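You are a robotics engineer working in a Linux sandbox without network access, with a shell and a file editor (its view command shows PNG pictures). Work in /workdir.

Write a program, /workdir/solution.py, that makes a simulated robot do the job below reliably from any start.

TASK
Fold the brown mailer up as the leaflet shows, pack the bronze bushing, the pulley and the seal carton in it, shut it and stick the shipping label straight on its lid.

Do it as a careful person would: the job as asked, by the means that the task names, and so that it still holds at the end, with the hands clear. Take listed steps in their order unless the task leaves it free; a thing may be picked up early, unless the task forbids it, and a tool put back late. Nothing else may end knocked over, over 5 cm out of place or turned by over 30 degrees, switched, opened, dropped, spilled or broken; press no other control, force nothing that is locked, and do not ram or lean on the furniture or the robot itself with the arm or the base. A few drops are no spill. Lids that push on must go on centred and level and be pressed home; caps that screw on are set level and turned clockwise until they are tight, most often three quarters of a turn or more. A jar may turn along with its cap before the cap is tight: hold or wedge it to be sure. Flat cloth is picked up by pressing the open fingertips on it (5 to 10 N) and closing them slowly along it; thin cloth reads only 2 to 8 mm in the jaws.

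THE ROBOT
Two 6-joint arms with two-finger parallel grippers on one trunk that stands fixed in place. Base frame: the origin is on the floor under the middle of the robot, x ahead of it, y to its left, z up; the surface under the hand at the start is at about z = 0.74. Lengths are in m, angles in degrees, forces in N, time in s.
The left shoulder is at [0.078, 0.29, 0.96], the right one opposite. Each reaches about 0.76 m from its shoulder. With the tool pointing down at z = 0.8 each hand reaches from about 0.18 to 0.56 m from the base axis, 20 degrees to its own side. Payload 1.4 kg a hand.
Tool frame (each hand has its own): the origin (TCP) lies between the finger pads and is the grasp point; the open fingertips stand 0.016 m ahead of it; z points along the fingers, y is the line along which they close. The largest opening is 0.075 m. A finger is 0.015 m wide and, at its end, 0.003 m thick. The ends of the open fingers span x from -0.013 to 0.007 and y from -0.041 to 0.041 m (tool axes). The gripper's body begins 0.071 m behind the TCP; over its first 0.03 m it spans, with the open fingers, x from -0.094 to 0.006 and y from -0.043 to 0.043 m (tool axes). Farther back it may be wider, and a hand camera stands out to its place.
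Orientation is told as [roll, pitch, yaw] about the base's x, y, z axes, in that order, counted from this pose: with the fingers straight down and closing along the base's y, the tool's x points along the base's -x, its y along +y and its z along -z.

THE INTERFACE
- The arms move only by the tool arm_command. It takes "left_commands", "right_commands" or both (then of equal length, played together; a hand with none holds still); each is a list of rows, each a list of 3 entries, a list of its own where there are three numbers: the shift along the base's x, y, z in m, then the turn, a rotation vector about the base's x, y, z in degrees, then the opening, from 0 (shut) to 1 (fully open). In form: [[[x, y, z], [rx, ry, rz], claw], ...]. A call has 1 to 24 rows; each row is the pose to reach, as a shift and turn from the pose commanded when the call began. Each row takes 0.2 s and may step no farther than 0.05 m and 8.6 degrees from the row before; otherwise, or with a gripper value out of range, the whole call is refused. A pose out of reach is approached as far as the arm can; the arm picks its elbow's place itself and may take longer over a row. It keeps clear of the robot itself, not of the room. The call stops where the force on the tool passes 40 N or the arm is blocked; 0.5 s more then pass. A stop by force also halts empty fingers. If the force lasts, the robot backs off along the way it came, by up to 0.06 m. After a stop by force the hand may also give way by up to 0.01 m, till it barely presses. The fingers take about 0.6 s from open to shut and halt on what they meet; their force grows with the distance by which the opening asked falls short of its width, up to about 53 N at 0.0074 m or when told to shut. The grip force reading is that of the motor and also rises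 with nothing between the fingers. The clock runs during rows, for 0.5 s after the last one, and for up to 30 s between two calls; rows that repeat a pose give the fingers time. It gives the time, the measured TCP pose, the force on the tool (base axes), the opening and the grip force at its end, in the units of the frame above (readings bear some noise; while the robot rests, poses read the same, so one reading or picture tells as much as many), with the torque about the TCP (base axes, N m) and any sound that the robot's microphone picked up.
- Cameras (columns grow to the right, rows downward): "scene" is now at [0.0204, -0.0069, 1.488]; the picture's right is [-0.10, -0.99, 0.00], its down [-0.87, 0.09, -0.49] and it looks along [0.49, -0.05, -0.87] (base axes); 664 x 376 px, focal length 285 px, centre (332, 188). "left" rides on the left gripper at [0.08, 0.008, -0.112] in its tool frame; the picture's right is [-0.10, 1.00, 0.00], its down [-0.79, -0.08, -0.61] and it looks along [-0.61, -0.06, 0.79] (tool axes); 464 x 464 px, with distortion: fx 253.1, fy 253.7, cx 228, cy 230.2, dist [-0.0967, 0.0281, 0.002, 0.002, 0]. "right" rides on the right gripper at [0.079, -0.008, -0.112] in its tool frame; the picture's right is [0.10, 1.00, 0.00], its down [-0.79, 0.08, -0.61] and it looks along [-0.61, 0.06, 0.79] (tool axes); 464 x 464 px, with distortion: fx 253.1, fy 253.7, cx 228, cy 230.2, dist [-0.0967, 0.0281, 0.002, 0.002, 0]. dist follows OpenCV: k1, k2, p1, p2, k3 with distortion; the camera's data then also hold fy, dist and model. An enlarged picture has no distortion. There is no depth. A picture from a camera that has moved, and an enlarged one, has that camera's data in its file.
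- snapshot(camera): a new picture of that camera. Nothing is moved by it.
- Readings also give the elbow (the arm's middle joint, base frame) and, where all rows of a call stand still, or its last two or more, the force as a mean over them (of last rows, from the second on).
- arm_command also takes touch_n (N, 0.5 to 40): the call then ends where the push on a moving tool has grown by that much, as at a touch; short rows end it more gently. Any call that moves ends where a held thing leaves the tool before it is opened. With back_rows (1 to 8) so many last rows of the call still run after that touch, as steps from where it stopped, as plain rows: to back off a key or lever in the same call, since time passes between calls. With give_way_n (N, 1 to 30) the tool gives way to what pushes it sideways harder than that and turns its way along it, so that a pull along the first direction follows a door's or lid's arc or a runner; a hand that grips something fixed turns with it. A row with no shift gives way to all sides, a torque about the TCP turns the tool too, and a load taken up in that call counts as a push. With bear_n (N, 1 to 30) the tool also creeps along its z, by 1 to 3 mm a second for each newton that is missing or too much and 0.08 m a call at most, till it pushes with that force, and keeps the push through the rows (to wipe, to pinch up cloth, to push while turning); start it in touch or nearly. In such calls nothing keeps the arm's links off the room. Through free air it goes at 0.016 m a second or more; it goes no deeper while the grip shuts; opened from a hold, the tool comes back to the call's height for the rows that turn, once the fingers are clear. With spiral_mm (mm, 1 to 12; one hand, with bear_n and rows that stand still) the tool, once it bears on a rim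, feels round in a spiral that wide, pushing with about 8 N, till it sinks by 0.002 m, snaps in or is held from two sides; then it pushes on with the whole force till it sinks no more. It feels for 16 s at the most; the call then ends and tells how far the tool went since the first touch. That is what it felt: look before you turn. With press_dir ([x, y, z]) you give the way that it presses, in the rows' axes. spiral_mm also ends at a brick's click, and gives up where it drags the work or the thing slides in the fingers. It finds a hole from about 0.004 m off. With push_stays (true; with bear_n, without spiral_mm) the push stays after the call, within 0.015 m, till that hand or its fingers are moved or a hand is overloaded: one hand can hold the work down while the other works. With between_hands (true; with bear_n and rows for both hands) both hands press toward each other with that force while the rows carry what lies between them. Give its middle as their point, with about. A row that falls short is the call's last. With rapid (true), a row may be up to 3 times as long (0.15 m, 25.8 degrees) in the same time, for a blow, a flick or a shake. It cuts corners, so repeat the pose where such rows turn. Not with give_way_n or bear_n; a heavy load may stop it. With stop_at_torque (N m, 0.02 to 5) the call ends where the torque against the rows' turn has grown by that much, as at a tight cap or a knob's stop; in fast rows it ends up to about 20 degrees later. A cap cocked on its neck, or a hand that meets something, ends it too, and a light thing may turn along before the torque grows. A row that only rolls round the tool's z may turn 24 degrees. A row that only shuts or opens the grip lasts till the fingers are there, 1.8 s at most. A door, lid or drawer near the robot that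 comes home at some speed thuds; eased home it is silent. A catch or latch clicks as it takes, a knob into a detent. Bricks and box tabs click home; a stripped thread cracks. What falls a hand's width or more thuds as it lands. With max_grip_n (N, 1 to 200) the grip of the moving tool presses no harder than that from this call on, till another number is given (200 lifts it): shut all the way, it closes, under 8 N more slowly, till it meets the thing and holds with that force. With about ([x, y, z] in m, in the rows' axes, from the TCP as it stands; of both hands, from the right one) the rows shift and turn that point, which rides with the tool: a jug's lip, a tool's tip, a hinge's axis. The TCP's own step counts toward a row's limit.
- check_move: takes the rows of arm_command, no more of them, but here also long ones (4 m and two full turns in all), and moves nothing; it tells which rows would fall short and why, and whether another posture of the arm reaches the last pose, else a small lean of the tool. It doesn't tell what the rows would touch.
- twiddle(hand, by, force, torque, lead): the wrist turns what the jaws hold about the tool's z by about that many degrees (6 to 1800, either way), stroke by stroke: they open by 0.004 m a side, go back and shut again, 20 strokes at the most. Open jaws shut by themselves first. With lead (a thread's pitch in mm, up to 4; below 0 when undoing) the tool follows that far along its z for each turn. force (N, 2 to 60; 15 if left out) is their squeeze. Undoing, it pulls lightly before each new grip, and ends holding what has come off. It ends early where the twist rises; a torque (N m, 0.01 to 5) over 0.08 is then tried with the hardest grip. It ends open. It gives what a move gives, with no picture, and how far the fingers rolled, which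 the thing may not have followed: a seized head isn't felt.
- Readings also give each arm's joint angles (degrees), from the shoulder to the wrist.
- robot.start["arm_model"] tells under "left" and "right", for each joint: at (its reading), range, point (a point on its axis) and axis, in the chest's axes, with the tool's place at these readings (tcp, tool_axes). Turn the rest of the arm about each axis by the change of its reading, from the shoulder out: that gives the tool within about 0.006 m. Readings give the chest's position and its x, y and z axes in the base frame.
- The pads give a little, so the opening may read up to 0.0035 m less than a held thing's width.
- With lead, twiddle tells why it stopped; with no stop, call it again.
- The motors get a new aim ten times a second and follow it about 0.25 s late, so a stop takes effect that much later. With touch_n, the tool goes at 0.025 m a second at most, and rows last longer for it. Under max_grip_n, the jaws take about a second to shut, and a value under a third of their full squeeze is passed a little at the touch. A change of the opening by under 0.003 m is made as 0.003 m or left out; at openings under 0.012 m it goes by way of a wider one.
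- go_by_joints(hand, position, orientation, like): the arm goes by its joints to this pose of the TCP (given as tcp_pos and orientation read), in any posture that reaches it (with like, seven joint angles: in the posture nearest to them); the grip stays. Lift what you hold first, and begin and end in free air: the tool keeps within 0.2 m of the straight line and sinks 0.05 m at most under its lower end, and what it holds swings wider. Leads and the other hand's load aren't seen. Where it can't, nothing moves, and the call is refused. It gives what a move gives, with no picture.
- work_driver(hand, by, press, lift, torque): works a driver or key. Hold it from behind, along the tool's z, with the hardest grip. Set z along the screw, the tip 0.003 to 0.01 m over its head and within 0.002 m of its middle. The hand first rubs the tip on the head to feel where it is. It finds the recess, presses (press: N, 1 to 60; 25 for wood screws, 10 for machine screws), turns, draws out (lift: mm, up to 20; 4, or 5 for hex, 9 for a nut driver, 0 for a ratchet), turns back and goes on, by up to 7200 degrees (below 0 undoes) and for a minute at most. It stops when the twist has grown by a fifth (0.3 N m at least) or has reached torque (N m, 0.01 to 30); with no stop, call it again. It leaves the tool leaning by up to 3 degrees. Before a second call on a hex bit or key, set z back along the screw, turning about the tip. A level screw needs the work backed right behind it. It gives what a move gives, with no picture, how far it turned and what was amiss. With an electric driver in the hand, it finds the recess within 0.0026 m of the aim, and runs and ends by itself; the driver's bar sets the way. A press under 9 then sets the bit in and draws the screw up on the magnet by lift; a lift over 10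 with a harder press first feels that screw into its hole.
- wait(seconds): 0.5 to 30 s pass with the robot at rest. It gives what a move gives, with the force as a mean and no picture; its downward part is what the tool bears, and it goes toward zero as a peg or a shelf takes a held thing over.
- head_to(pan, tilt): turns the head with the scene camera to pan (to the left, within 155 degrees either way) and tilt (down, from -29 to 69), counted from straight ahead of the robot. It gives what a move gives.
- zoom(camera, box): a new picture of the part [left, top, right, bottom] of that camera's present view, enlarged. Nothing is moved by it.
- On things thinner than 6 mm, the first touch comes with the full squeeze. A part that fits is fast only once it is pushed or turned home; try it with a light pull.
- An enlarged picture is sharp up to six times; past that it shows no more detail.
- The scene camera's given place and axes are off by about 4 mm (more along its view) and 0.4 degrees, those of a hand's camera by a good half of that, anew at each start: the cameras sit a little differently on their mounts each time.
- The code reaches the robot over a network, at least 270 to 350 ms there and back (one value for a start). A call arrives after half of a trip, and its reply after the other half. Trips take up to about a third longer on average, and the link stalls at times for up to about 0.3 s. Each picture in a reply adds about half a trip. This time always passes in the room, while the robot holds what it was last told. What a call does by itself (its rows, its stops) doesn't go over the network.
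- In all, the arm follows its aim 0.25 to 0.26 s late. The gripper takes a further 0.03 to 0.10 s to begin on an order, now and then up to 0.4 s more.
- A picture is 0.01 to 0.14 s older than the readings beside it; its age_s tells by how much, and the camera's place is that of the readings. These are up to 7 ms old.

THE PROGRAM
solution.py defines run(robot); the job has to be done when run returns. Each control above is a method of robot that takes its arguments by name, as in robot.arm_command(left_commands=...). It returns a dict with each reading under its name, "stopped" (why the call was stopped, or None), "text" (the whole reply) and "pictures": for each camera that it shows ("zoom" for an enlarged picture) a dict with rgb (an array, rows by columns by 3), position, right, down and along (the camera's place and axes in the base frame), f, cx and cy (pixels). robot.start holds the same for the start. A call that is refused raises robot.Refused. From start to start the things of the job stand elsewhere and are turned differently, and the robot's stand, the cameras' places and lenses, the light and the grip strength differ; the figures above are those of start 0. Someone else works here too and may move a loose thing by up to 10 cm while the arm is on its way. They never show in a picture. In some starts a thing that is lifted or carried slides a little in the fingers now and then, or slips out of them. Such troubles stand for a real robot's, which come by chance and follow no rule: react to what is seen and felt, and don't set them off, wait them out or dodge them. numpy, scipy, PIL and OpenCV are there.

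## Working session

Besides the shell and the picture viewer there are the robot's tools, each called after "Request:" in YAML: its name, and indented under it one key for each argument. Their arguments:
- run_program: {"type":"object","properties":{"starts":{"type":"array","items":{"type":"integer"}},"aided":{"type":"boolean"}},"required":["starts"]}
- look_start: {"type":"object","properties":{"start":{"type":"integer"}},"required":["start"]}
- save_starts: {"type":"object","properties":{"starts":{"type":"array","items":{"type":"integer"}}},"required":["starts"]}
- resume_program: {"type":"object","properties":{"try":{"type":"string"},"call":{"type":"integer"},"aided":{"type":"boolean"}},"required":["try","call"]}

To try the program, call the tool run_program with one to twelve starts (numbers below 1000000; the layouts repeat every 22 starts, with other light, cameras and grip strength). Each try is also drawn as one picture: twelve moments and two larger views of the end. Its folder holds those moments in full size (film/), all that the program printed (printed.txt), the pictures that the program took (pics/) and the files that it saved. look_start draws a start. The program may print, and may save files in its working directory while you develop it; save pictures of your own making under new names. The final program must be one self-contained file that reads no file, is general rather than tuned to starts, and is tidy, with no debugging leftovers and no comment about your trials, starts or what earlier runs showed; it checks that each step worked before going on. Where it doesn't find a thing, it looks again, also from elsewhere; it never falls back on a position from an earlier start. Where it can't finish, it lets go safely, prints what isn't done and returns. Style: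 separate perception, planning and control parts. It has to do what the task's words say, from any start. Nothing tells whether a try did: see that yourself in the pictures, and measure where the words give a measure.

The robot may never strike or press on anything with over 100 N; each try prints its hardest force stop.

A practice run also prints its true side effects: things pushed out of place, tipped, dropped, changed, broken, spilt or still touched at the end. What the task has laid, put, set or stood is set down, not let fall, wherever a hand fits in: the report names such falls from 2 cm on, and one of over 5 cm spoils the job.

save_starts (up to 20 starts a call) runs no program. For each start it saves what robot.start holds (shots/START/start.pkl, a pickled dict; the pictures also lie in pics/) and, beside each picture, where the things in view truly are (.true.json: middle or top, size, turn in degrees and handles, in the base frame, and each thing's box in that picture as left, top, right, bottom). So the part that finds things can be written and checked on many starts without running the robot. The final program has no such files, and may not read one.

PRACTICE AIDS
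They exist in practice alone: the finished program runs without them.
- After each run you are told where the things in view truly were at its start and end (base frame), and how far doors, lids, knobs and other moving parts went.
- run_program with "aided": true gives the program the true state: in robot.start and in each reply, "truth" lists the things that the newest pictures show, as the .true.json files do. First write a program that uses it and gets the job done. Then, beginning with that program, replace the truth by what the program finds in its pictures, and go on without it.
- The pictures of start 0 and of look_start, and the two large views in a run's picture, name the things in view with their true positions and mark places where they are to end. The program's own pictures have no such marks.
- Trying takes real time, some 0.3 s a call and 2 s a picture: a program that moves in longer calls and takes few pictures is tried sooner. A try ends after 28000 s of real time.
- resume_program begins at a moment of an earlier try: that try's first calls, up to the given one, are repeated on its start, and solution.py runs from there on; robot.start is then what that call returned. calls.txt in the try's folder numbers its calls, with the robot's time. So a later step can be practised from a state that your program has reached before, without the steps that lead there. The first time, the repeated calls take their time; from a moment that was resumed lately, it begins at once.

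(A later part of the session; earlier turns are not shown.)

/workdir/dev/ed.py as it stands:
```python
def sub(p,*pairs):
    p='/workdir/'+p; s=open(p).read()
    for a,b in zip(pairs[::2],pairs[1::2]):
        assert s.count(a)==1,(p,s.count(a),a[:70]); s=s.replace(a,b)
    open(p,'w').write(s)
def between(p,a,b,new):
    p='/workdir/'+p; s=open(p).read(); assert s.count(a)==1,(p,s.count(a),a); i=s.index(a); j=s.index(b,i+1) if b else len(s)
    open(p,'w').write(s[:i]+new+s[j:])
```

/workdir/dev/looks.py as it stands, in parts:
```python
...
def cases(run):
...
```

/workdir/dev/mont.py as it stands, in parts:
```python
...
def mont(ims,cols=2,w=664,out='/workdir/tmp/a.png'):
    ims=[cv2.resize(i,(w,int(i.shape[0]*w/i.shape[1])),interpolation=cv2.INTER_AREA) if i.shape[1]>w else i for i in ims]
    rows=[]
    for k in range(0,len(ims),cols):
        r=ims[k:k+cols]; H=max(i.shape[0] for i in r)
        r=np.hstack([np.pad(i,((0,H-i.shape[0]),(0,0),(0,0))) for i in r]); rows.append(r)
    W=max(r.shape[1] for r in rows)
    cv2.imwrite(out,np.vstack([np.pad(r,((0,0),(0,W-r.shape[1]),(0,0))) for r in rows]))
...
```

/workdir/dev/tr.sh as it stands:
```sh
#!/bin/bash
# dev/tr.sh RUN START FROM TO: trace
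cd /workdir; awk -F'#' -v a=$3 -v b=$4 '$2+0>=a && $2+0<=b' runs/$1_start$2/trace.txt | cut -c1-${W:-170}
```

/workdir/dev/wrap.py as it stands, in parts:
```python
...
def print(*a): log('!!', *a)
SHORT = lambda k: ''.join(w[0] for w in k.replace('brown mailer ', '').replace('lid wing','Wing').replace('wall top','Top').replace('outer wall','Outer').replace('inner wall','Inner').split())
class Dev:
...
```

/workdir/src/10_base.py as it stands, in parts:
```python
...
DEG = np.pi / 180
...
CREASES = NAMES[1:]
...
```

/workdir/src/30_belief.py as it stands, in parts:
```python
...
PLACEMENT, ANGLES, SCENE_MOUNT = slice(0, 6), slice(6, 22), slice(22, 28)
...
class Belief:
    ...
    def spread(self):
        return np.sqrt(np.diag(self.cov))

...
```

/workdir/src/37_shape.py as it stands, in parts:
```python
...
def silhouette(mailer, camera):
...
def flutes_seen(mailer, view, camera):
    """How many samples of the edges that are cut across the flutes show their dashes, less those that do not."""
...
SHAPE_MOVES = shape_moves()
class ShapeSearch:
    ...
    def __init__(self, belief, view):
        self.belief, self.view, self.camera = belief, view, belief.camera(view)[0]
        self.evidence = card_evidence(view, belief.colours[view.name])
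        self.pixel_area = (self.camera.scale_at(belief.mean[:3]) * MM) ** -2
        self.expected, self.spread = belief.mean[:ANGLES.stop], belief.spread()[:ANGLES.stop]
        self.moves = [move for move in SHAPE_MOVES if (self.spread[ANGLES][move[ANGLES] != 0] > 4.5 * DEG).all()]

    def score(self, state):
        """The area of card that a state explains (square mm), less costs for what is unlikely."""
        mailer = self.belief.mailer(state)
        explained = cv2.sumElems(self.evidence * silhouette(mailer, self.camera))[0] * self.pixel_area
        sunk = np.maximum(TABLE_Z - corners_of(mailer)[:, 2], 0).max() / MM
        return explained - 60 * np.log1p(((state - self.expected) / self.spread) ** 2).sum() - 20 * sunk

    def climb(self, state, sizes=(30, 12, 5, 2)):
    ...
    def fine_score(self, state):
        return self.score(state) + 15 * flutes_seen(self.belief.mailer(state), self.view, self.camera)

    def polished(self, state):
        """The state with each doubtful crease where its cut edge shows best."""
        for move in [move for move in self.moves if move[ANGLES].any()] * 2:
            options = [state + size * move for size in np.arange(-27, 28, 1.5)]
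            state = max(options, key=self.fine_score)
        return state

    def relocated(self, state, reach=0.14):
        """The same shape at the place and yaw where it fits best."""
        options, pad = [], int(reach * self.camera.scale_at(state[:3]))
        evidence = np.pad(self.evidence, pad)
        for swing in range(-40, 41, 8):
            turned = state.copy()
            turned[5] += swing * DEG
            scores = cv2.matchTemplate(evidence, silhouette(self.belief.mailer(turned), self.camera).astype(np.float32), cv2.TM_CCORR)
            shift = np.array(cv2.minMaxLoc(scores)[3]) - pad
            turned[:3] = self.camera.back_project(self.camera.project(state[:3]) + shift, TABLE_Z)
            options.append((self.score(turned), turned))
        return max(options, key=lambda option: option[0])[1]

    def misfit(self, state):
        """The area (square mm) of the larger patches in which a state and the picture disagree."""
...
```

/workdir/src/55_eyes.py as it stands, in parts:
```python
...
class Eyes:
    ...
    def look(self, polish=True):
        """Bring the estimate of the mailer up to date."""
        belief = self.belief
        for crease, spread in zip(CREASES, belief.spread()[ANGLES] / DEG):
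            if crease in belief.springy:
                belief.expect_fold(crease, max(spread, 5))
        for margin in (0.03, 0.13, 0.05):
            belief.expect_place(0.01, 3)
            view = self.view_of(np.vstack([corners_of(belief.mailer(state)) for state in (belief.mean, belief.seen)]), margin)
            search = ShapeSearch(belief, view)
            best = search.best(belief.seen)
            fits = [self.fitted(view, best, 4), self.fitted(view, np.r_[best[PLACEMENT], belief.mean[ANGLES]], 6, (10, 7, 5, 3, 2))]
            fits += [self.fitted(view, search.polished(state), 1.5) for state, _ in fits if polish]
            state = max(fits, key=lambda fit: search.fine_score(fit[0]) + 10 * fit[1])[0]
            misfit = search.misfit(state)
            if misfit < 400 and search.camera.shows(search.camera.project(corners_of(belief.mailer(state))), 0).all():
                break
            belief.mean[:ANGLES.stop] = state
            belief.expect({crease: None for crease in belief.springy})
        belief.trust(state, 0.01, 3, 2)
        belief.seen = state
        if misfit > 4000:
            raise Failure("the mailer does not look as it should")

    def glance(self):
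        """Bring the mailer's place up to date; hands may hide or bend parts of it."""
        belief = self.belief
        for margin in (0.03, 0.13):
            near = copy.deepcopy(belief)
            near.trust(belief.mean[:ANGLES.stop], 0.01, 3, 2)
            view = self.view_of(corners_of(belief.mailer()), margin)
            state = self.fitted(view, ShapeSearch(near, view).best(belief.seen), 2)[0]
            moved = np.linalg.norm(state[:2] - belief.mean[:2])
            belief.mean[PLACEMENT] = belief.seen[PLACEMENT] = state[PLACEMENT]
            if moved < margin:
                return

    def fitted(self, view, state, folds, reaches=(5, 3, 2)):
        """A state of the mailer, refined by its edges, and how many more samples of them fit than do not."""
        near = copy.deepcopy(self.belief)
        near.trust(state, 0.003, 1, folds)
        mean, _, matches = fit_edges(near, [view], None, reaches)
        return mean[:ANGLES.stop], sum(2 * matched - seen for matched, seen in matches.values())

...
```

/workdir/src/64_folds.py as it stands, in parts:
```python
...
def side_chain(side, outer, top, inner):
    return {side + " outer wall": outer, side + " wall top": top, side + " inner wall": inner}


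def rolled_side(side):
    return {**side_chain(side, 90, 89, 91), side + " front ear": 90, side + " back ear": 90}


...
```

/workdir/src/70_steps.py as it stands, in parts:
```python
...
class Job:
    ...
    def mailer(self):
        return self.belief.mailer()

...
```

```bash
cd /workdir && dev/tr.sh 090 6 435 466; dev/tr.sh 090 10 476 500;  dev/tr.sh 090 8 455 477
```

```text
#435 l [-50 -13 64] lag[4 4 3] F[1 2 -2] w0  
#437 l [-39 20 12] lag[1 -0 2] F[1 -3 1] w0  
#438 l [-43 18 4] lag[4 2 3] F[1 -1 23] w0  
#440 r [263 -19 46] lag[-0 6 1] F[-0 -0 2] w0 (398,130,-90) 
#441 r [247 -21 18] lag[-1 4 2] F[1 1 1] w0  
#442 r [239 -20 4] lag[-2 2 1] F[2 -0 2] w0  
#443 r [238 -21 4] lag[-0 3 1] F[1 -2 2] w0  
#444 r [237 -21 3] lag[-0 2 1] F[2 -2 2] w0  
#445 r [235 -17 3] lag[2 -2 1] F[-0 -2 1] w0  
#446 r [221 -18 6] lag[-1 -0 -1] F[2 -3 2] w0  
#447 r [185 -19 65] lag[-2 1 0] F[3 -0 -2] w0  rI=39 rO=14 rT=13
#448 r [121 -21 92] lag[-1 0 1] F[4 -2 0] w0  rI=29 rO=63 rT=8
#449 r [89 -18 81] lag[-7 -1 1] F[7 -4 2] w0  rI=23 rO=91
#450 r [101 -18 82] lag[-1 -4 -0] F[-2 5 3] w36  rfe=104 rI=30 rT=20
#451 r [96 -18 76] lag[-1 -4 0] F[6 -4 6] w36  rI=36 rT=40
#452 r [94 -18 69] lag[0 -7 -0] F[2 3 8] w36  rfe=102 rT=63
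#453 r [94 -18 67] lag[0 -9 -5] F[-0 3 11] w36  rfe=97 rI=43 rT=68
#454 r [84 -17 45] lag[4 -5 -1] F[3 -3 2] w39  rbe=91 rfe=96 rI=41 rO=89 rT=95
#455 r [79 -18 17] lag[5 -4 1] F[-1 0 3] w32  rfe=90 rI=60
#456 r [84 -18 9] lag[0 0 0] F[3 -1 1] w19  bw=85 rI=93 rT=77
#457 r [84 -25 82] lag[0 -1 1] F[0 -0 -1] w29 (398,127,-89) rbe=89 rI=47 rO=61 rT=56
#458 l [-54 -23 61] lag[5 8 8] F[-0 2 -1] w0  
#459 r [630 -139 215] lag[3 1 5] F[2 3 1] w0  
#462 l [-369 -150 213] lag[1 10 7] F[2 -3 -0] w0 (399,134,-91) lfe=94
#466 l [-54 -9 64] lag[5 1 3] F[-0 1 -1] w0  
#476 r [263 -14 46] lag[-0 1 1] F[-0 0 1] w0  
#477 r [247 -20 18] lag[-1 3 1] F[1 -0 1] w0  
#478 r [238 -19 5] lag[-1 0 -0] F[1 -0 1] w0  
#479 r [221 -19 4] lag[-0 0 -0] F[1 -2 1] w0  
#480 r [186 -18 65] lag[-3 0 1] F[2 -0 -2] w0  rI=38 rO=15 rT=12
#481 r [120 -21 94] lag[0 1 -1] F[4 -3 1] w0  rI=29 rO=64 rT=7
#482 r [87 -18 82] lag[-5 0 1] F[6 -3 2] w0  rI=26 rO=91
#483 r [108 -19 82] lag[-8 -3 1] F[-1 3 2] w36  rfe=105
#484 r [106 -20 80] lag[-11 -2 -4] F[6 -2 7] w36  rT=12
#485 r [86 -20 63] lag[2 -4 3] F[4 -2 3] w33  rfe=101 rI=32 rT=82
#486 r [86 -20 60] lag[8 -5 4] F[-4 3 2] w36  rfe=97 rI=36 rT=84
#487 r [82 -19 49] lag[6 -3 -5] F[1 -2 3] w39  rI=45 rT=86
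#488 r [80 -20 17] lag[4 -2 1] F[-0 0 3] w33  rbe=91 rfe=93 rI=71 rT=88
#489 r [82 -20 6] lag[4 -2 2] F[-2 3 4] w28  rbe=90 rfe=91 rI=76
#490 r [89 -21 6] lag[-3 -1 2] F[1 1 -0] w9  rI=108 rT=72
#491 r [92 -20 23] lag[-3 -0 3] F[0 0 -2] w20  rI=104 rT=75
#492 r [91 -20 23] lag[-2 -0 3] F[-0 -1 0] w9  
#493 r [89 -21 21] lag[-1 0 -14] F[-1 -0 19] w9  
#494 r [90 -22 20] lag[-1 1 -13] F[-0 -1 24] w9  rT=77
#495 r [89 -23 20] lag[-0 2 -13] F[-0 -1 29] w9  rI=102
#496 r [92 -22 24] lag[-3 -0 2] F[-1 1 -2] w20 (398,134,-89) bw=88 rI=99 rT=80
#497 r [89 -22 26] lag[-0 -0 -0] F[-1 2 0] w9  
#498 r [89 -22 27] lag[-0 -1 -1] F[-3 2 -2] w30  
#499 r [90 -21 94] lag[-1 -1 1] F[-1 0 -2] w30  
#500 l [-41 -2 66] lag[-0 -2 -2] F[1 2 -1] w0  
#455 l [-246 -28 20] lag[-0 5 0] F[-1 -0 1] w0  
#456 l [-238 -22 5] lag[1 3 1] F[0 -1 1] w0  
#457 l [-236 -19 6] lag[-1 -1 -0] F[1 -0 2] w0  
#458 l [-223 -20 7] lag[1 1 -1] F[-3 2 -2] w0  
#459 l [-187 -21 66] lag[5 -0 0] F[-2 3 -1] w0  lI=40 lO=12 lT=14
#460 l [-120 -19 91] lag[1 1 1] F[-3 2 -1] w0  lI=28 lO=65 lT=7
#461 l [-89 -20 82] lag[7 2 1] F[-3 -4 3] w0  lO=91 lT=9
#462 l [-100 -20 83] lag[1 -2 0] F[-1 4 1] w36  lI=34 lT=22
#463 l [-95 -20 76] lag[0 -2 -0] F[-2 1 6] w33  lI=38 lT=39
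#464 l [-93 -20 69] lag[-2 -3 0] F[-1 0 6] w33  lI=35 lT=67
#465 l [-90 -21 60] lag[-5 -4 2] F[0 0 5] w36  lI=33 lT=88
#466 l [-84 -20 45] lag[-4 -2 -1] F[1 0 4] w39  lbe=95 lI=37 lT=98
#467 l [-80 -21 17] lag[-5 -1 1] F[-0 -1 2] w34  lbe=92 lfe=93 lI=57
#469 l [-83 -21 11] lag[-3 -1 -3] F[2 -0 8] w27 | r [37 -14 4] lag[2 4 1] F[0 -1 27] w0  lbe=90 lfe=89 lI=67 lT=95
#469 l [-83 -21 11] lag[-3 -1 -3] F[2 -0 8] w27  
#470 l [-90 -22 10] lag[4 0 -2] F[-0 1 6] w8  lI=110 lT=70
#471 l [-92 -25 24] lag[2 3 2] F[1 -1 -2] w20  
#472 l [-92 -24 25] lag[2 2 1] F[1 1 0] w9  
#473 l [-91 -23 23] lag[2 1 -16] F[1 -4 26] w9  lI=99 lT=82
#474 l [-98 -29 6] lag[8 7 1] F[-1 -2 5] w30  
#475 l [-94 -18 95] lag[5 -4 -0] F[0 1 -2] w30  
#476 r [56 -31 62] lag[-7 3 8] F[-3 3 -0] w0  
#477 l [-365 -135 218] lag[1 -1 2] F[0 0 -1] w0  
```

```bash
cd /workdir && cat dev/mont.py; cat dev/looks.py; python3 dev/mont.py 3 520 50,58,66 090_start5
```

```text
import sys,pickle,cv2,numpy as np,glob
def lastrun(): return sorted(glob.glob('/workdir/runs/*'),key=lambda s:int(s.split('/')[-1].split('_')[0]))[-1]
def mont(ims,cols=2,w=664,out='/workdir/tmp/a.png'):
    ims=[cv2.resize(i,(w,int(i.shape[0]*w/i.shape[1])),interpolation=cv2.INTER_AREA) if i.shape[1]>w else i for i in ims]
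    rows=[]
    for k in range(0,len(ims),cols):
        r=ims[k:k+cols]; H=max(i.shape[0] for i in r)
        r=np.hstack([np.pad(i,((0,H-i.shape[0]),(0,0),(0,0))) for i in r]); rows.append(r)
    W=max(r.shape[1] for r in rows)
    cv2.imwrite(out,np.vstack([np.pad(r,((0,0),(0,W-r.shape[1]),(0,0))) for r in rows]))
if __name__=='__main__':
    a=sys.argv[1:]; cols=int(a[0]); w=int(a[1]); run=lastrun()
    if len(a)>3: run=(glob.glob('/workdir/runs/%s'%a[3])+glob.glob('/workdir/runs/%s_*'%a[3]))[0]
    fs=sorted(f for f in glob.glob(run+'/pics/*.png') if not f.split('/')[-1].startswith('000'))
    idx=eval('list(np.r_[%s])'%a[2]) if len(a)>2 and a[2]!='all' else range(len(fs))
    ims=[]
    for i in idx:
        if i>=len(fs): continue
        im=cv2.imread(fs[i]); cv2.putText(im,str(i),(5,30),0,1,(0,255,255),2); ims.append(im)
    print(run,len(fs)); mont(ims,cols,w)
"python3 dev/looks.py RUNGLOB [python] : replays every look offline, lists fold errors"
import sys,glob; sys.path.insert(0,'/workdir/dev'); import mk,os; os.chdir('/workdir/tmp'); exec(mk.source(0))
from multiprocessing import Pool
LONG={SHORT('brown mailer '+c):c for c in CREASES}
def cases(run):
    V=pickle.load(open(run+'/views.pkl','rb')); T=[]; now={}
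    for l in open(run+'/trace.txt'):
        m=re.match(r'#(\d+)',l)
        if m: now={**now,**{LONG[k]:float(v) for k,v in re.findall(r' (\w+)=(-?\d+)',l) if k in LONG}}; T.append((int(m[1]),now))
    for l in open(run+'/log.txt'):
        m=re.search(r'#(\d+) look p(\d+)',l)
        if m and 'tilt' not in l:
            k=int(m[2])
            while V[k-1]['n']==V[k]['n']-1 and ('p%d '%(k-1)) not in open(run+'/log.txt').read(): k-=1
            d=V[k]; d['now']=d.get('now') or [t for n,t in [(0,{})]+T if n<=d['n']][-1]
            if pickle.loads(d['prior'])['springy']: yield run.split('/')[-1],k,d
def one(c):
    run,k,d=c; n,p,j,w=d['view']; view=View(n,dict(p,rgb=cv2.imdecode(p['rgb'],1)),j,w); b=unplain(Belief(),pickle.loads(d['prior']))
    Dev.now=d['now']; PRE(b); E=Eyes(None,b); E.view_of=lambda *a:view; t=time.time()
    try: LOOK(E,polish=b.mailer().angles['lid']<60)
    except Failure as e: return '%s p%d %s'%(run,k,e),99,0
    M=b.mailer(); e={SHORT('brown mailer '+c):round(M.angles[c]-d['now'].get(c,0)) for c in CREASES if abs(M.angles[c]-d['now'].get(c,0))>4.5}
    return '%s p%d %s'%(run,k,e) if e else '',sum(map(abs,e.values())),time.time()-t
LOOK=Eyes.look.__closure__[[c for c in Eyes.look.__code__.co_freevars].index('f')].cell_contents; PRE=lambda b:None
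if len(sys.argv)>2: exec(sys.argv[2])
C=[c for r in sorted(glob.glob('/workdir/runs/'+sys.argv[1])) for c in cases(r)]
with Pool(2) as P: R=P.map(one,C)
for r in R:
    if r[0]: builtins.print(r[0])
builtins.print(len(R),'looks, bad',sum(r[1]>0 for r in R),'sum',sum(r[1] for r in R),'time %.1f'%np.mean([r[2] for r in R]))
/workdir/runs/090_start5 88
```

View /workdir/tmp/a.png

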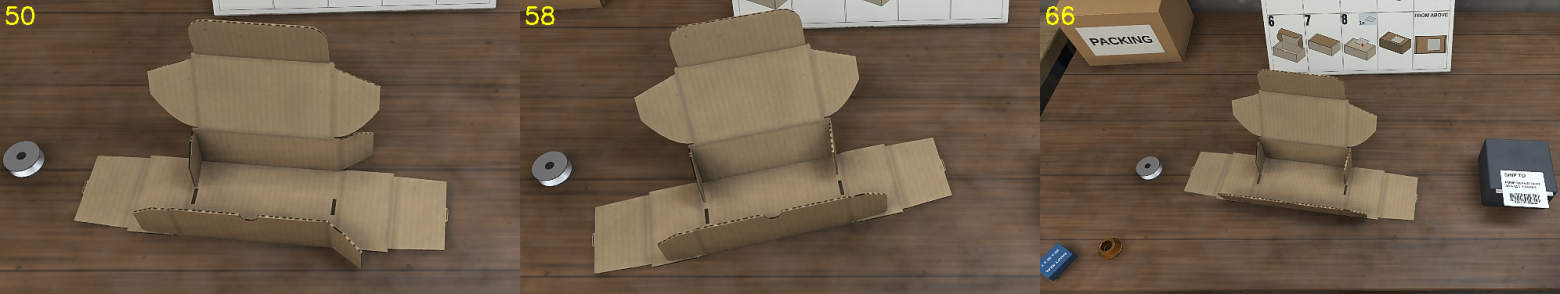

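```bash
cd /workdir && time python3 dev/looks.py '090_*' | tail -40 | cut -c1-110 > tmp/l0.txt; grep -v "{'[lr]I': -[5-9], '[lr]T': [0-9]*}\|'lI': -[5-9], 'lT': [5-9], 'rI': -[5-9], 'rT': [0-9]*}" tmp/l0.txt | tail -32
```

```text
090_start10 p110 {'lT': 6, 'lI': -5, 'rT': 10, 'rI': -9}
090_start5 p38 {'tf': -10}
090_start5 p50 {'lfe': 95}
090_start5 p52 {'lfe': 96}
090_start5 p55 {'lfe': 95}
090_start5 p58 {'lfe': 94, 'rfe': 94}
090_start5 p60 {'lfe': 91, 'rfe': 94}
090_start5 p63 {'lfe': 91, 'rfe': 90}
090_start5 p65 {'lfe': 94, 'rfe': 90}
090_start5 p68 {'lfe': 93, 'rfe': 82}
090_start5 p71 {'lfe': 93, 'rfe': 83, 'rT': 65, 'rI': -76}
090_start5 p73 {'lfe': 93, 'rfe': 84, 'rT': 64, 'rI': -75}
090_start5 p75 {'lfe': 94, 'rfe': 83, 'rT': 57, 'rI': -59}
090_start5 p77 {'lfe': 95, 'rfe': 86, 'rT': 55, 'rI': -58}
090_start5 p79 {'lfe': 97, 'rfe': 86, 'rT': 55, 'rI': -57}
090_start5 p80 {'lfe': 97, 'rfe': 87, 'rT': 55, 'rI': -58}
090_start5 p82 {'lfe': 98, 'rfe': 90, 'rT': 55, 'rI': -58}
090_start5 p84 {'lfe': 99, 'rfe': 97, 'rT': 30, 'rI': -29}
090_start5 p87 {'lfe': 100, 'rfe': 90, 'rT': 64, 'rI': -67}
090_start6 p97 {'rbe': -85, 'rO': -10, 'rT': 18, 'rI': 55}
090_start6 p100 {'rfe': -7, 'rbe': -122, 'rO': -10, 'rT': 21, 'rI': 57}
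090_start6 p103 {'rT': 17, 'rI': 56}
090_start8 p79 {'rT': 7, 'rI': -6}
090_start8 p81 {'rT': 7, 'rI': -6}
090_start8 p84 {'lT': 7, 'lI': -7, 'rT': 7, 'rI': -6}
090_start8 p86 {'lT': 7, 'lI': -7, 'rT': 7, 'rI': -6}
090_start8 p89 {'lT': 7, 'lI': -7, 'rT': 7, 'rI': -6}
090_start8 p92 {'lT': 7, 'lI': -7, 'rT': 7, 'rI': -6}
090_start8 p95 {'lT': 7, 'lI': -6, 'rT': 7, 'rI': -6}
090_start8 p98 {'lT': 7, 'lI': -6, 'rT': 7, 'rI': -7}
090_start8 p101 {'lT': 7, 'lI': -6, 'rT': 7, 'rI': -7}
91 looks, bad 42 sum 4851 time 4.6
real	3m34.377s
user	6m43.501s
sys	0m1.340s
```

```bash
cd /workdir && python3 - <<'E'
import sys; sys.path.insert(0,'dev')
from ed import *
sub('src/37_shape.py','''        return explained - 60 * np.log1p(((state - self.expected) / self.spread) ** 2).sum() - 20 * sunk
''','''        surprise = np.minimum(60 * np.log1p(((state - self.expected) / self.spread) ** 2), 150)
        return explained - surprise.sum() - 20 * sunk
''','''    def relocated(self''','''    def rival(self, state, move):
        """The best state that differs widely from one along a move, if it fits nearly as well; a fold may have failed."""
        options = [state + size * move for size in np.arange(-150, 151, 2.5) if abs(size) > 20]
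        options = [option for option in options if -70 * DEG < option[ANGLES].min() and option[ANGLES].max() < 135 * DEG]
        best = max(options, key=self.fine_score, default=None)
        return best if options and self.fine_score(best) > self.fine_score(state) - 60 else None

    def relocated(self''','''        self.moves = [move for move in SHAPE_MOVES if (self.spread[ANGLES][move[ANGLES] != 0] > 4.5 * DEG).all()]
''','''        self.moves = [move for move in SHAPE_MOVES if (self.spread[ANGLES][move[ANGLES] != 0] > 4.5 * DEG).all()]
        self.folds = [move for move in self.moves if move[ANGLES].any()]
''','''for move in [move for move in self.moves if move[ANGLES].any()] * 2:''','''for move in self.folds * 2:''')
between('src/55_eyes.py','''            best = search.best(belief.seen)
''','''            misfit = search.misfit(state)''','''            state = self.best_fit(search, polish)
''')
sub('src/55_eyes.py','''    def glance(self):''','''    def best_fit(self, search, polish):
        """The state that explains a view best, out of those that its silhouette and its edges suggest."""
        view, best = search.view, search.best(self.belief.seen)

        def merit(fit):
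            return search.fine_score(fit[0]) + 10 * fit[1]

        fits = [self.fitted(view, best, 4), self.fitted(view, np.r_[best[PLACEMENT], self.belief.mean[ANGLES]], 6, (10, 7, 5, 3, 2))]
        if polish:
            fits += [self.fitted(view, search.polished(state), 1.5) for state, _ in fits]
            for move in search.folds:
                rival = search.rival(max(fits, key=merit)[0], move)
                fits += [] if rival is None else [self.fitted(view, rival, 3)]
        return max(fits, key=merit)[0]

    def glance(self):''')
sub('src/64_folds.py','side_chain(side, 90, 89, 91)','side_chain(side, 90, 82, 98)')
sub('dev/looks.py',"for c in cases(r)]","for c in cases(r) if eval(os.environ.get('IF','1'),{'r':c[0],'k':c[1]})]",
 "if abs(M.angles[c]-d['now'].get(c,0))>4.5}","if abs(M.angles[c]-d['now'].get(c,0))>4.5 and c in b.springy}")
E
sed -n '/def look/,/def best_fit/p' src/55_eyes.py; time python3 dev/looks.py '090_*' | tail -40 | cut -c1-110
```

```text
    def look(self, polish=True):
        """Bring the estimate of the mailer up to date."""
        belief = self.belief
        for crease, spread in zip(CREASES, belief.spread()[ANGLES] / DEG):
            if crease in belief.springy:
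                belief.expect_fold(crease, max(spread, 5))
        for margin in (0.03, 0.13, 0.05):
            belief.expect_place(0.01, 3)
            view = self.view_of(np.vstack([corners_of(belief.mailer(state)) for state in (belief.mean, belief.seen)]), margin)
            search = ShapeSearch(belief, view)
            state = self.best_fit(search, polish)
            misfit = search.misfit(state)
            if misfit < 400 and search.camera.shows(search.camera.project(corners_of(belief.mailer(state))), 0).all():
                break
            belief.mean[:ANGLES.stop] = state
            belief.expect({crease: None for crease in belief.springy})
        belief.trust(state, 0.01, 3, 2)
        belief.seen = state
        if misfit > 4000:
            raise Failure("the mailer does not look as it should")

    def best_fit(self, search, polish):
090_start10 p41 {'bw': 12, 'l': -25, 'tf': 16}
090_start10 p44 {'l': -5}
090_start10 p46 {'l': -5}
090_start10 p88 {'l': -5}
090_start10 p95 {'tf': -5}
090_start5 p38 {'tf': -10}
090_start5 p58 {'rfe': 94}
090_start5 p60 {'rfe': 94}
090_start5 p63 {'rfe': 90}
090_start5 p71 {'rT': 63, 'rI': -75}
090_start5 p73 {'rfe': 84, 'rT': 62, 'rI': -75}
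090_start5 p75 {'rfe': 83, 'rT': 17, 'rI': -16}
090_start5 p77 {'rfe': 86, 'rT': 85, 'rI': -95}
090_start5 p79 {'rfe': 87, 'rT': 57, 'rI': -61}
090_start5 p80 {'rfe': 87, 'rT': 55, 'rI': -58}
090_start5 p82 {'rfe': 90, 'rT': 55, 'rI': -58}
090_start5 p84 {'rfe': 97, 'rT': 27, 'rI': -27}
090_start5 p87 {'rfe': 90, 'rT': 64, 'rI': -69}
090_start6 p97 {'rfe': 24, 'rbe': -88, 'rO': -11, 'rT': -24, 'rI': 53}
090_start6 p100 {'rfe': -7, 'rbe': -122, 'rO': -13, 'rT': -31, 'rI': 56}
090_start6 p103 {'rT': -30, 'rI': 32}
91 looks, bad 21 sum 2575 time 5.1
real	3m58.123s
user	7m42.610s
sys	0m0.830s
```

```bash
cd /workdir && cat > tmp/dbg2.py <<'E'
_bf=Eyes.best_fit
def bf(s,search,polish):
    st=_bf(s,search,polish); view=search.view
    def rep(tag,x,f=3):
        y,n=s.fitted(view,x,f); M=s.belief.mailer(y)
        builtins.print(tag,'sil %.0f flutes %.1f edges %d merit %.0f'%(search.score(y),flutes_seen(M,view,search.camera),n,search.fine_score(y)+10*n),{SHORT('brown mailer '+c):round(M.angles[c]) for c in CREASES if c in s.belief.springy})
    rep('best',st)
    t=st.copy(); t[ANGLES]=[Dev.now.get(c,0)*DEG for c in CREASES]; rep('true',t)
    return st
Eyes.best_fit=bf
E
IF="(r,k) in [('090_start5',58),('090_start5',71),('090_start6',97),('090_start10',41)]" python3 dev/looks.py '090_*' "exec(open('/workdir/tmp/dbg2.py').read())" | cut -c1-220; sed -n 60,199p src/35_edges.py | grep -n "def " 
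```

```text
best sil 80432 flutes 161.0 edges 305 merit 85896 {'fw': 94, 'bw': 72, 'l': -21, 'tf': 27, 'lfe': -2, 'lbe': 96, 'rfe': 98, 'rbe': 95}
true sil 79383 flutes 175.0 edges 304 merit 85048 {'fw': 94, 'bw': 72, 'l': -20, 'tf': 26, 'lfe': -2, 'lbe': 97, 'rfe': -2, 'rbe': 96}
best sil 75299 flutes 141.7 edges 248 merit 79904 {'fw': 78, 'bw': 84, 'l': -22, 'tf': 27, 'lfe': 0, 'lbe': 96, 'rfe': 0, 'rbe': 95, 'rO': 0, 'rT': 69, 'rI': -58}
true sil 74666 flutes 149.5 edges 298 merit 79888 {'fw': 78, 'bw': 84, 'l': -21, 'tf': 26, 'lfe': 1, 'lbe': 96, 'rfe': 0, 'rbe': 95, 'rO': 0, 'rT': 6, 'rI': 18}
best sil 71555 flutes 81.7 edges 214 merit 74921 {'fw': 25, 'bw': 109, 'l': -25, 'tf': 41, 'lbe': -38, 'rbe': -40}
true sil 71108 flutes 48.6 edges 256 merit 74397 {'fw': 25, 'bw': 98, 'l': -4, 'tf': 25, 'lbe': -39, 'rbe': -40}
best sil 71720 flutes 85.4 edges 216 merit 75160 {'fw': 25, 'bw': 109, 'l': -25, 'tf': 41, 'lbe': -38, 'rbe': -40}
true sil 70947 flutes 48.5 edges 256 merit 74235 {'fw': 25, 'bw': 98, 'l': -4, 'tf': 25, 'lbe': -39, 'rbe': -40}
best sil 71729 flutes 83.7 edges 214 merit 75124 {'fw': 25, 'bw': 109, 'l': -25, 'tf': 41, 'lbe': -38, 'rbe': -40}
true sil 70948 flutes 48.6 edges 256 merit 74236 {'fw': 25, 'bw': 98, 'l': -4, 'tf': 25, 'lbe': -39, 'rbe': -40}
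best sil 69840 flutes 126.6 edges 153 merit 73269 {'fw': 93, 'bw': 86, 'l': -22, 'tf': 26, 'lfe': 95, 'lbe': 95, 'rfe': 114, 'rbe': 1, 'rO': 50, 'rT': 33, 'rI': 100}
true sil 69160 flutes 122.9 edges 191 merit 72914 {'fw': 93, 'bw': 85, 'l': -20, 'tf': 25, 'lfe': 94, 'lbe': 95, 'rfe': 90, 'rbe': 89, 'rO': 56, 'rT': 52, 'rI': 43}
090_start10 p41 {'bw': 12, 'l': -25, 'tf': 16}
090_start5 p58 {'rfe': 94}
090_start5 p71 {'rT': 63, 'rI': -75}
090_start6 p97 {'rfe': 24, 'rbe': -88, 'rO': -11, 'rT': -24, 'rI': 53}
4 looks, bad 4 sum 485 time 8.8
24:def fit_edges(belief, views, start=None, reaches=(8, 5, 3, 2)):
60:def match_share(matches, names=NAMES):
65:def card_contrast(view):
76:def flat_rim():
86:def search_flat_blank(belief, view):
107:def align_hand_view(belief, view):
119:        def cost(guess):
130:def colours_round_blank(belief, view):
134:    def medians(depths):
```

```bash
cd /workdir && cat > tmp/dbg2.py <<'E'
_bf=Eyes.best_fit
def bf(s,search,polish):
    st=_bf(s,search,polish); view=search.view
    t=st.copy(); t[ANGLES]=[Dev.now.get(c,0)*DEG for c in CREASES]; t=s.fitted(view,t,3)[0]
    A,Bm=(silhouette(s.belief.mailer(x),search.camera) for x in (st,t))
    im=view.picture['rgb'][...,::-1].copy(); ev=np.repeat(((search.evidence+1)*110).astype(np.uint8)[...,None],3,2)
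    for m,c in ((A,(0,0,255)),(Bm,(0,255,0))): cv2.drawContours(ev,cv2.findContours(m,cv2.RETR_LIST,cv2.CHAIN_APPROX_NONE)[0],-1,c,1)
    cv2.imwrite('/workdir/tmp/e%d.png'%int(abs(st[5])*1000),np.hstack([im,ev])); builtins.print(np.round((st-t)[:6]*1e3,2),int(abs(st[5])*1000))
    return st
Eyes.best_fit=bf
E
rm -f tmp/e[0-9]*.png; IF="(r,k) in [('090_start5',58),('090_start6',97)]" python3 dev/looks.py '090_*' "exec(open('/workdir/tmp/dbg2.py').read())" | cut -c1-220; python3 -c "
import cv2,glob,sys; sys.path.insert(0,'dev'); from mont import mont
mont([cv2.imread(f) for f in sorted(glob.glob('tmp/e[0-9]*.png'))],1,1330)"
```

```text
[-0.1  0.2  0.   0.   0.1 -1.5] 1598
[-0.   0.   0.  -0.   0.   0.3] 1333
090_start5 p58 {'rfe': 94}
090_start6 p97 {'rfe': 24, 'rbe': -88, 'rO': -11, 'rT': -24, 'rI': 53}
2 looks, bad 2 sum 294 time 6.1
```

View /workdir/tmp/a.png

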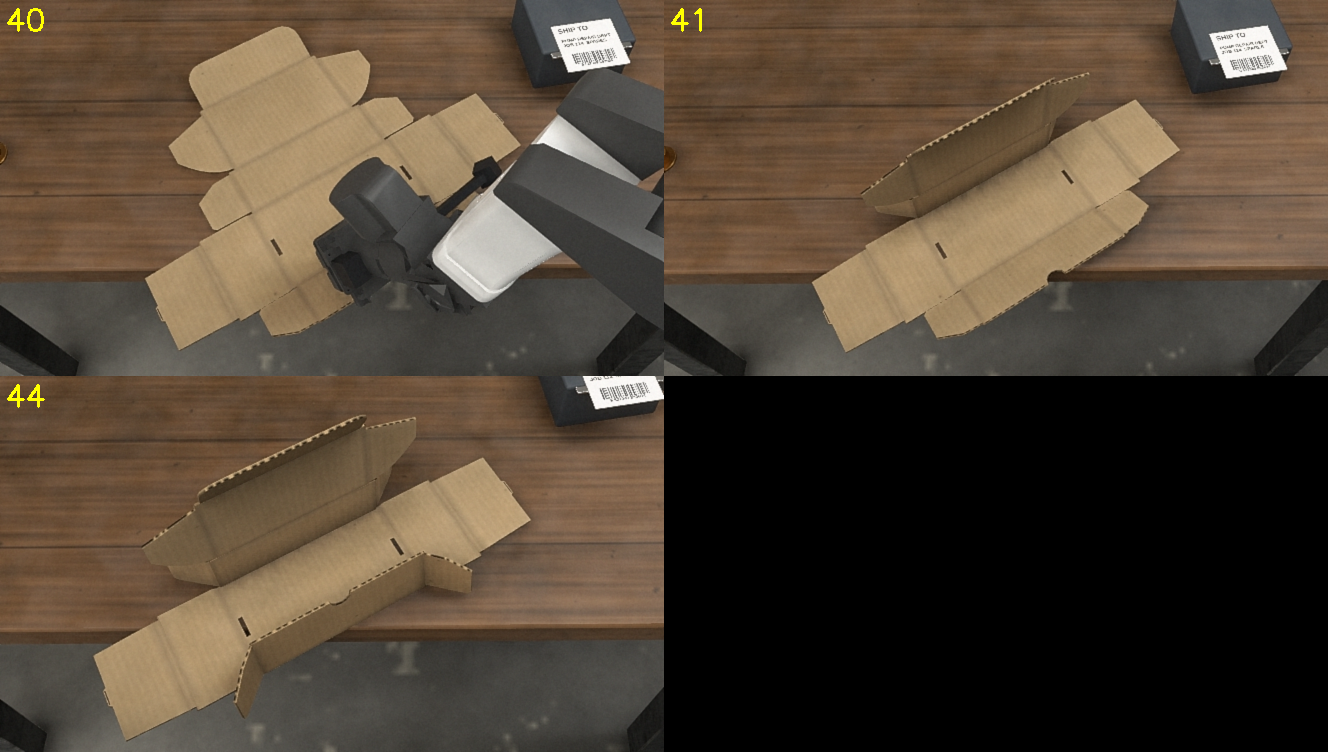

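```bash
cd /workdir; dev/tr.sh 090 10 140 165 | cut -c1-120; cat dev/relook.py | head -20; python3 dev/mont.py 2 664 40,41,44 090_start10
```

```text
#140 l [-129 271 29] lag[2 3 7] F[-0 -5 1] w0  
#141 l [-101 263 12] lag[0 4 3] F[-1 -2 2] w0  
#142 l [-91 265 4] lag[1 -1 2] F[-1 -1 2] w0  
#143 l [-90 265 4] lag[1 -2 2] F[1 0 1] w0  
#144 l [-90 261 5] lag[1 2 1] F[-1 -1 2] w0  
#145 l [-89 262 4] lag[-1 1 2] F[-0 1 1] w0  
#146 l [-64 264 6] lag[0 -3 0] F[-1 -5 2] w0  
#148 l [-64 160 114] lag[-6 -26 -36] F[-4 7 8] w0  bw=38 l=16
#149 l [-68 110 44] lag[-3 -20 -4] F[-0 9 -1] w0  bw=34 l=51
#150 l [-69 91 52] lag[-6 -27 -6] F[-1 9 3] w0 (391,52,-57) bw=55 l=36
#151 l [-69 37 61] lag[-6 3 -12] F[1 4 2] w0  bw=108 l=31
#152 l [-70 28 56] lag[-6 9 -15] F[-0 2 6] w0  bw=117 l=20
#153 l [-70 16 46] lag[-6 13 -19] F[0 1 8] w0  bw=131 l=-1
#154 l [-70 7 37] lag[-6 22 -13] F[1 3 11] w0  bw=143 lbe=-16 l=-18
#155 l [-70 3 34] lag[-6 19 -13] F[2 7 16] w0  bw=148 lbe=-28 l=-25
#156 l [-70 2 31] lag[-6 17 -14] F[2 6 18] w0  bw=151 lbe=-40 l=-30
#159 l [-72 88 41] lag[0 1 -1] F[-1 -3 1] w0  bw=128 l=-0 rbe=-40
#160 l [-141 88 48] lag[-1 2 2] F[2 4 -2] w0  
#161 r [23 -53 64] lag[3 -0 0] F[-2 2 -2] w0 (390,52,-57) bw=97
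#162 l [-443 136 221] lag[0 0 -1] F[1 2 2] w0  
#164 r [402 -405 220] lag[-3 -0 0] F[0 -1 -2] w0  
"python3 dev/relook.py RUN_startN PIC... : draws prior (blue), truth (green), new fit (red) on saved views"
import sys; sys.path.insert(0,'/workdir/dev'); import mk,os; os.chdir('/workdir/tmp'); exec(mk.source(0))
from mont import mont
def load(run):
    return pickle.load(open('/workdir/runs/%s/views.pkl'%run,'rb'))
def getview(d):
    n,p,j,w=d['view']; return View(n,dict(p,rgb=cv2.imdecode(p['rgb'],1)),j,w), unplain(Belief(),pickle.loads(d['prior']))
def draw(im,cam,m,col):
    for name in m.frames:
        o=PANELS[name].outline if hasattr(PANELS[name],'outline') else None
        R,t=m.frames[name]; pts=np.c_[o[:,:2],np.zeros(len(o))]@R.T+t
        cv2.polylines(im,[np.round(cam.project(pts)*8).astype(np.int32)],True,col,1,cv2.LINE_AA,3)
def true_angles(d,base):
    a=base.copy()
    for t in d['truth'] or []:
        k=t['name'].replace('brown mailer ','')
        if k in CREASES: a[6+CREASES.index(k)]=t['now']*DEG
    return a
if __name__=='__main__':
    V=load(sys.argv[1]); ims=[]
/workdir/runs/090_start10 111
```

View /workdir/tmp/a.png

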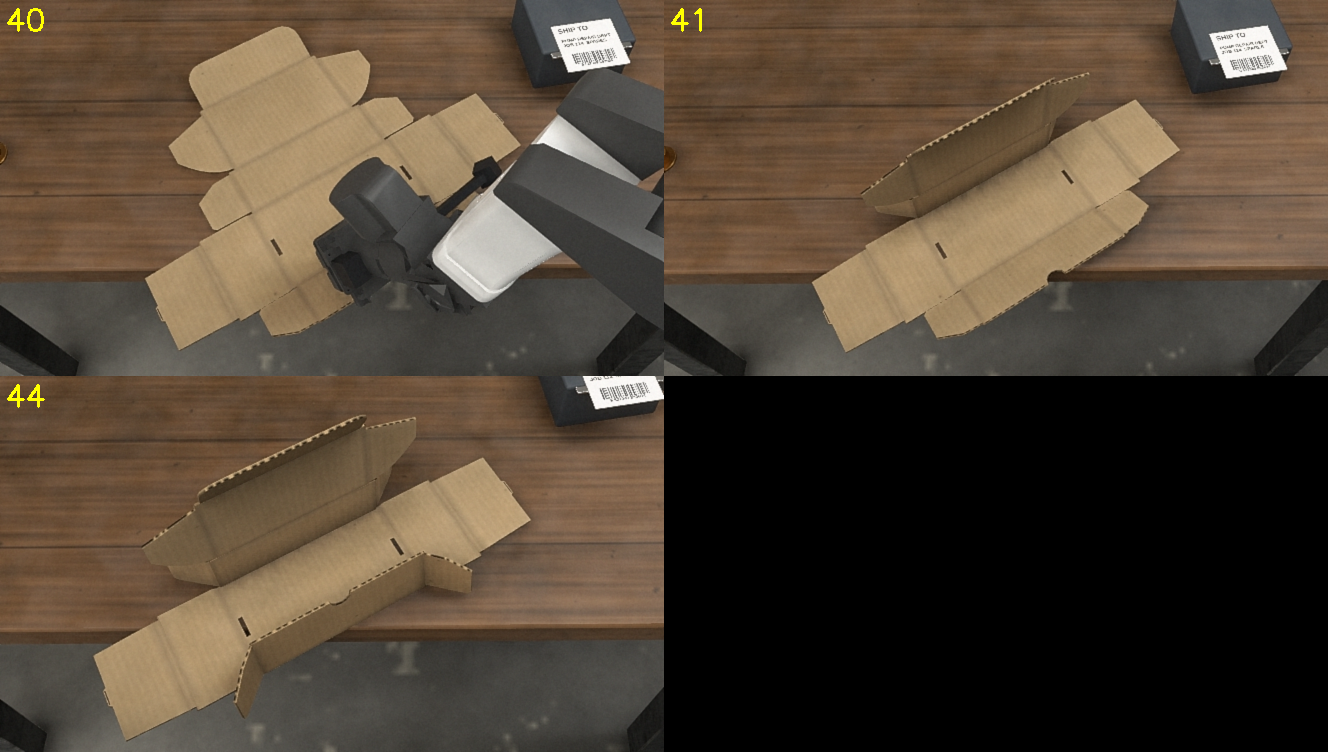

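```bash
cd /workdir && dev/tr.sh 090 8 164 176 | cut -c1-120;  dev/tr.sh 090 5 122 131 | cut -c1-120; dev/tr.sh 090 6 232 240 | cut -c1-120; echo FRONT; dev/tr.sh 090 6 252 281 | cut -c1-130
```

```text
#164 l [-65 263 5] lag[2 -2 2] F[-3 -6 2] w0  
#166 l [-68 138 79] lag[1 -2 2] F[0 2 0] w0  bw=40 lW=6 l=10
#167 l [-73 106 53] lag[3 -16 -11] F[-2 10 1] w0  bw=46 lW=8 l=8
#168 l [-66 74 44] lag[-1 -8 -3] F[2 8 -2] w0  bw=68 lW=1 l=1
#169 l [-69 61 44] lag[-1 -11 4] F[1 7 -2] w0  bw=85
#170 l [-72 33 48] lag[2 -3 4] F[0 8 -0] w0  bw=118
#171 l [-71 28 46] lag[5 -11 0] F[-3 8 3] w0  bw=123 l=-7
#172 l [-71 17 38] lag[7 -9 5] F[-2 12 8] w0  bw=140 lbe=-9 l=-26 rbe=-9
#173 l [-72 12 32] lag[8 -11 3] F[-3 11 16] w0  bw=147 lbe=-27 l=-31
#174 l [-71 9 25] lag[6 -13 2] F[-2 9 19] w0  bw=157 lbe=-61 l=-38 rbe=-62
#122 l [-67 267 10] lag[4 -5 -3] F[-3 -7 3] w0  
#124 l [-69 136 75] lag[1 -1 4] F[1 -1 1] w0  bw=41 l=8
#125 l [-70 106 56] lag[1 -16 -14] F[-2 10 1] w0  bw=48 lW=5
#126 l [-68 77 37] lag[-1 -11 2] F[2 9 -2] w0  bw=63 lW=1 l=1
#127 l [-69 61 40] lag[-1 -12 11] F[2 8 -4] w0  bw=86
#128 l [-72 30 51] lag[3 -2 7] F[1 7 -2] w0  bw=119
#129 l [-72 26 49] lag[6 -9 2] F[-2 8 2] w0  bw=124 l=-7
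#130 l [-72 15 39] lag[10 -7 4] F[-3 12 7] w0  bw=140 lbe=-10 l=-25
#131 l [-73 11 33] lag[10 -10 1] F[-3 11 15] w0  bw=148 lbe=-28 l=-30
#232 l [-66 264 5] lag[2 -2 1] F[-1 -3 2] w0  
#234 l [-72 138 77] lag[3 -4 2] F[1 -0 0] w0  bw=42 l=8
#235 l [-74 103 48] lag[3 -13 -8] F[-2 7 0] w0  bw=48 lW=4 l=6
#236 l [-72 80 38] lag[2 -12 5] F[1 8 -2] w0  bw=61 lW=2 l=2
#237 l [-67 57 50] lag[-1 -9 5] F[1 7 -1] w0  bw=91
#238 l [-70 33 52] lag[2 -3 2] F[2 6 -1] w0  bw=116
#239 l [-71 24 47] lag[4 -7 -1] F[-2 8 3] w0  bw=126 l=-9
#240 l [-71 14 37] lag[6 -4 3] F[-2 10 8] w0  bw=140 lbe=-11 l=-25
FRONT
#253 l [-108 8 48] lag[0 3 5] F[-0 1 2] w0  
#255 l [-69 25 9] lag[0 0 3] F[-1 1 2] w0  
#256 l [-75 28 -2] lag[6 -2 7] F[-2 1 23] w0  
#259 r [17 -136 53] lag[-1 2 2] F[0 -1 2] w0  
#260 r [13 -131 17] lag[-2 5 5] F[1 -2 1] w0  
#261 r [8 -121 6] lag[1 -1 1] F[2 -4 2] w0  
#262 r [10 -108 6] lag[-2 5 1] F[2 -4 1] w0  
#263 r [11 -103 29] lag[-5 9 6] F[0 -1 -2] w0  fw=38
#264 r [12 -98 35] lag[-6 14 8] F[-1 -4 -2] w0  fw=45
#265 r [12 -73 50] lag[-10 12 5] F[2 -8 2] w0  fw=73
#266 r [7 -57 49] lag[-10 11 6] F[2 -7 2] w0  fw=89
#267 r [7 -39 46] lag[-10 10 8] F[3 -8 3] w0  fw=112
#268 r [5 -24 39] lag[-8 11 9] F[2 -6 3] w0  fw=131
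#269 r [4 -18 32] lag[-5 12 11] F[1 -11 7] w0  fw=142 lfe=-14 rfe=-14
#270 r [4 -12 27] lag[-4 14 8] F[1 -13 17] w0  fw=151 lfe=-40 rfe=-40
#271 r [4 -7 20] lag[-3 15 7] F[1 -13 22] w0  fw=161 lfe=-78 rfe=-78
#274 r [7 -84 40] lag[-2 1 3] F[-2 3 -2] w0 (392,48,-59) fw=96 lfe=-45 rfe=-45
#275 r [6 -107 98] lag[-1 1 0] F[-1 1 0] w0  
#276 l [-107 8 51] lag[0 2 2] F[2 -1 -2] w0 (360,72,-57 tilt 21) 
#278 r [406 -399 220] lag[-1 3 -0] F[1 -0 -1] w0 (359,73,-57 tilt 20) 
#280 l [-452 119 220] lag[-3 -4 -0] F[1 0 -2] w0 (375,122,-60) bw=87
```

```bash
cd /workdir && python3 - <<'E'
import cv2,glob,sys; sys.path.insert(0,'dev'); from mont import mont
ims=[]
for s,k in ((6,68),(8,47),(5,40),(10,43)):
    fs=sorted(f for f in glob.glob('runs/090_start%d/pics/*.png'%s) if not f.split('/')[-1].startswith('000')); im=cv2.imread(fs[k]); cv2.putText(im,str(s),(5,30),0,1,(0,255,255),2); ims.append(im)
mont(ims,2,664)
E
for a in "8 184 216" "5 142 174" "10 166 198"; do dev/tr.sh 090 $a | grep " l \[" | cut -c1-120; echo; done
```

```text
#185 l [-109 5 49] lag[3 3 4] F[0 -1 0] w0  
#187 l [-68 26 12] lag[-1 -1 0] F[-1 -1 1] w0  
#188 l [-71 27 4] lag[3 -1 1] F[-2 -3 23] w0  
#211 l [-107 10 51] lag[0 -2 2] F[2 1 -3] w0  
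#215 l [-457 95 218] lag[-2 -3 2] F[0 0 -0] w0  

#143 l [-107 7 53] lag[2 1 2] F[-1 1 2] w0  tf=26
#145 l [-68 23 12] lag[-1 2 -0] F[-1 -0 4] w0  
#146 l [-71 23 2] lag[2 2 3] F[-3 -1 24] w0  
#168 l [-108 4 51] lag[3 4 4] F[1 0 -5] w0 (358,81,-57 tilt 16) lO=-2
#172 l [-454 99 219] lag[-1 -1 2] F[0 1 -2] w0 (361,86,-61) bw=86 lO=0

#167 l [-107 12 55] lag[2 -1 1] F[-1 1 3] w0  
#169 l [-70 26 11] lag[2 -2 1] F[-1 1 2] w0  
#170 l [-70 25 3] lag[2 -0 3] F[1 1 21] w0  
#193 l [-104 12 55] lag[-1 0 1] F[2 1 -3] w0 (359,75,-55 tilt 14) bw=95 lO=-2
#197 l [-441 140 221] lag[-2 -2 -1] F[-1 -2 -1] w0 (365,72,-60) bw=92 lO=1 l=-2
```

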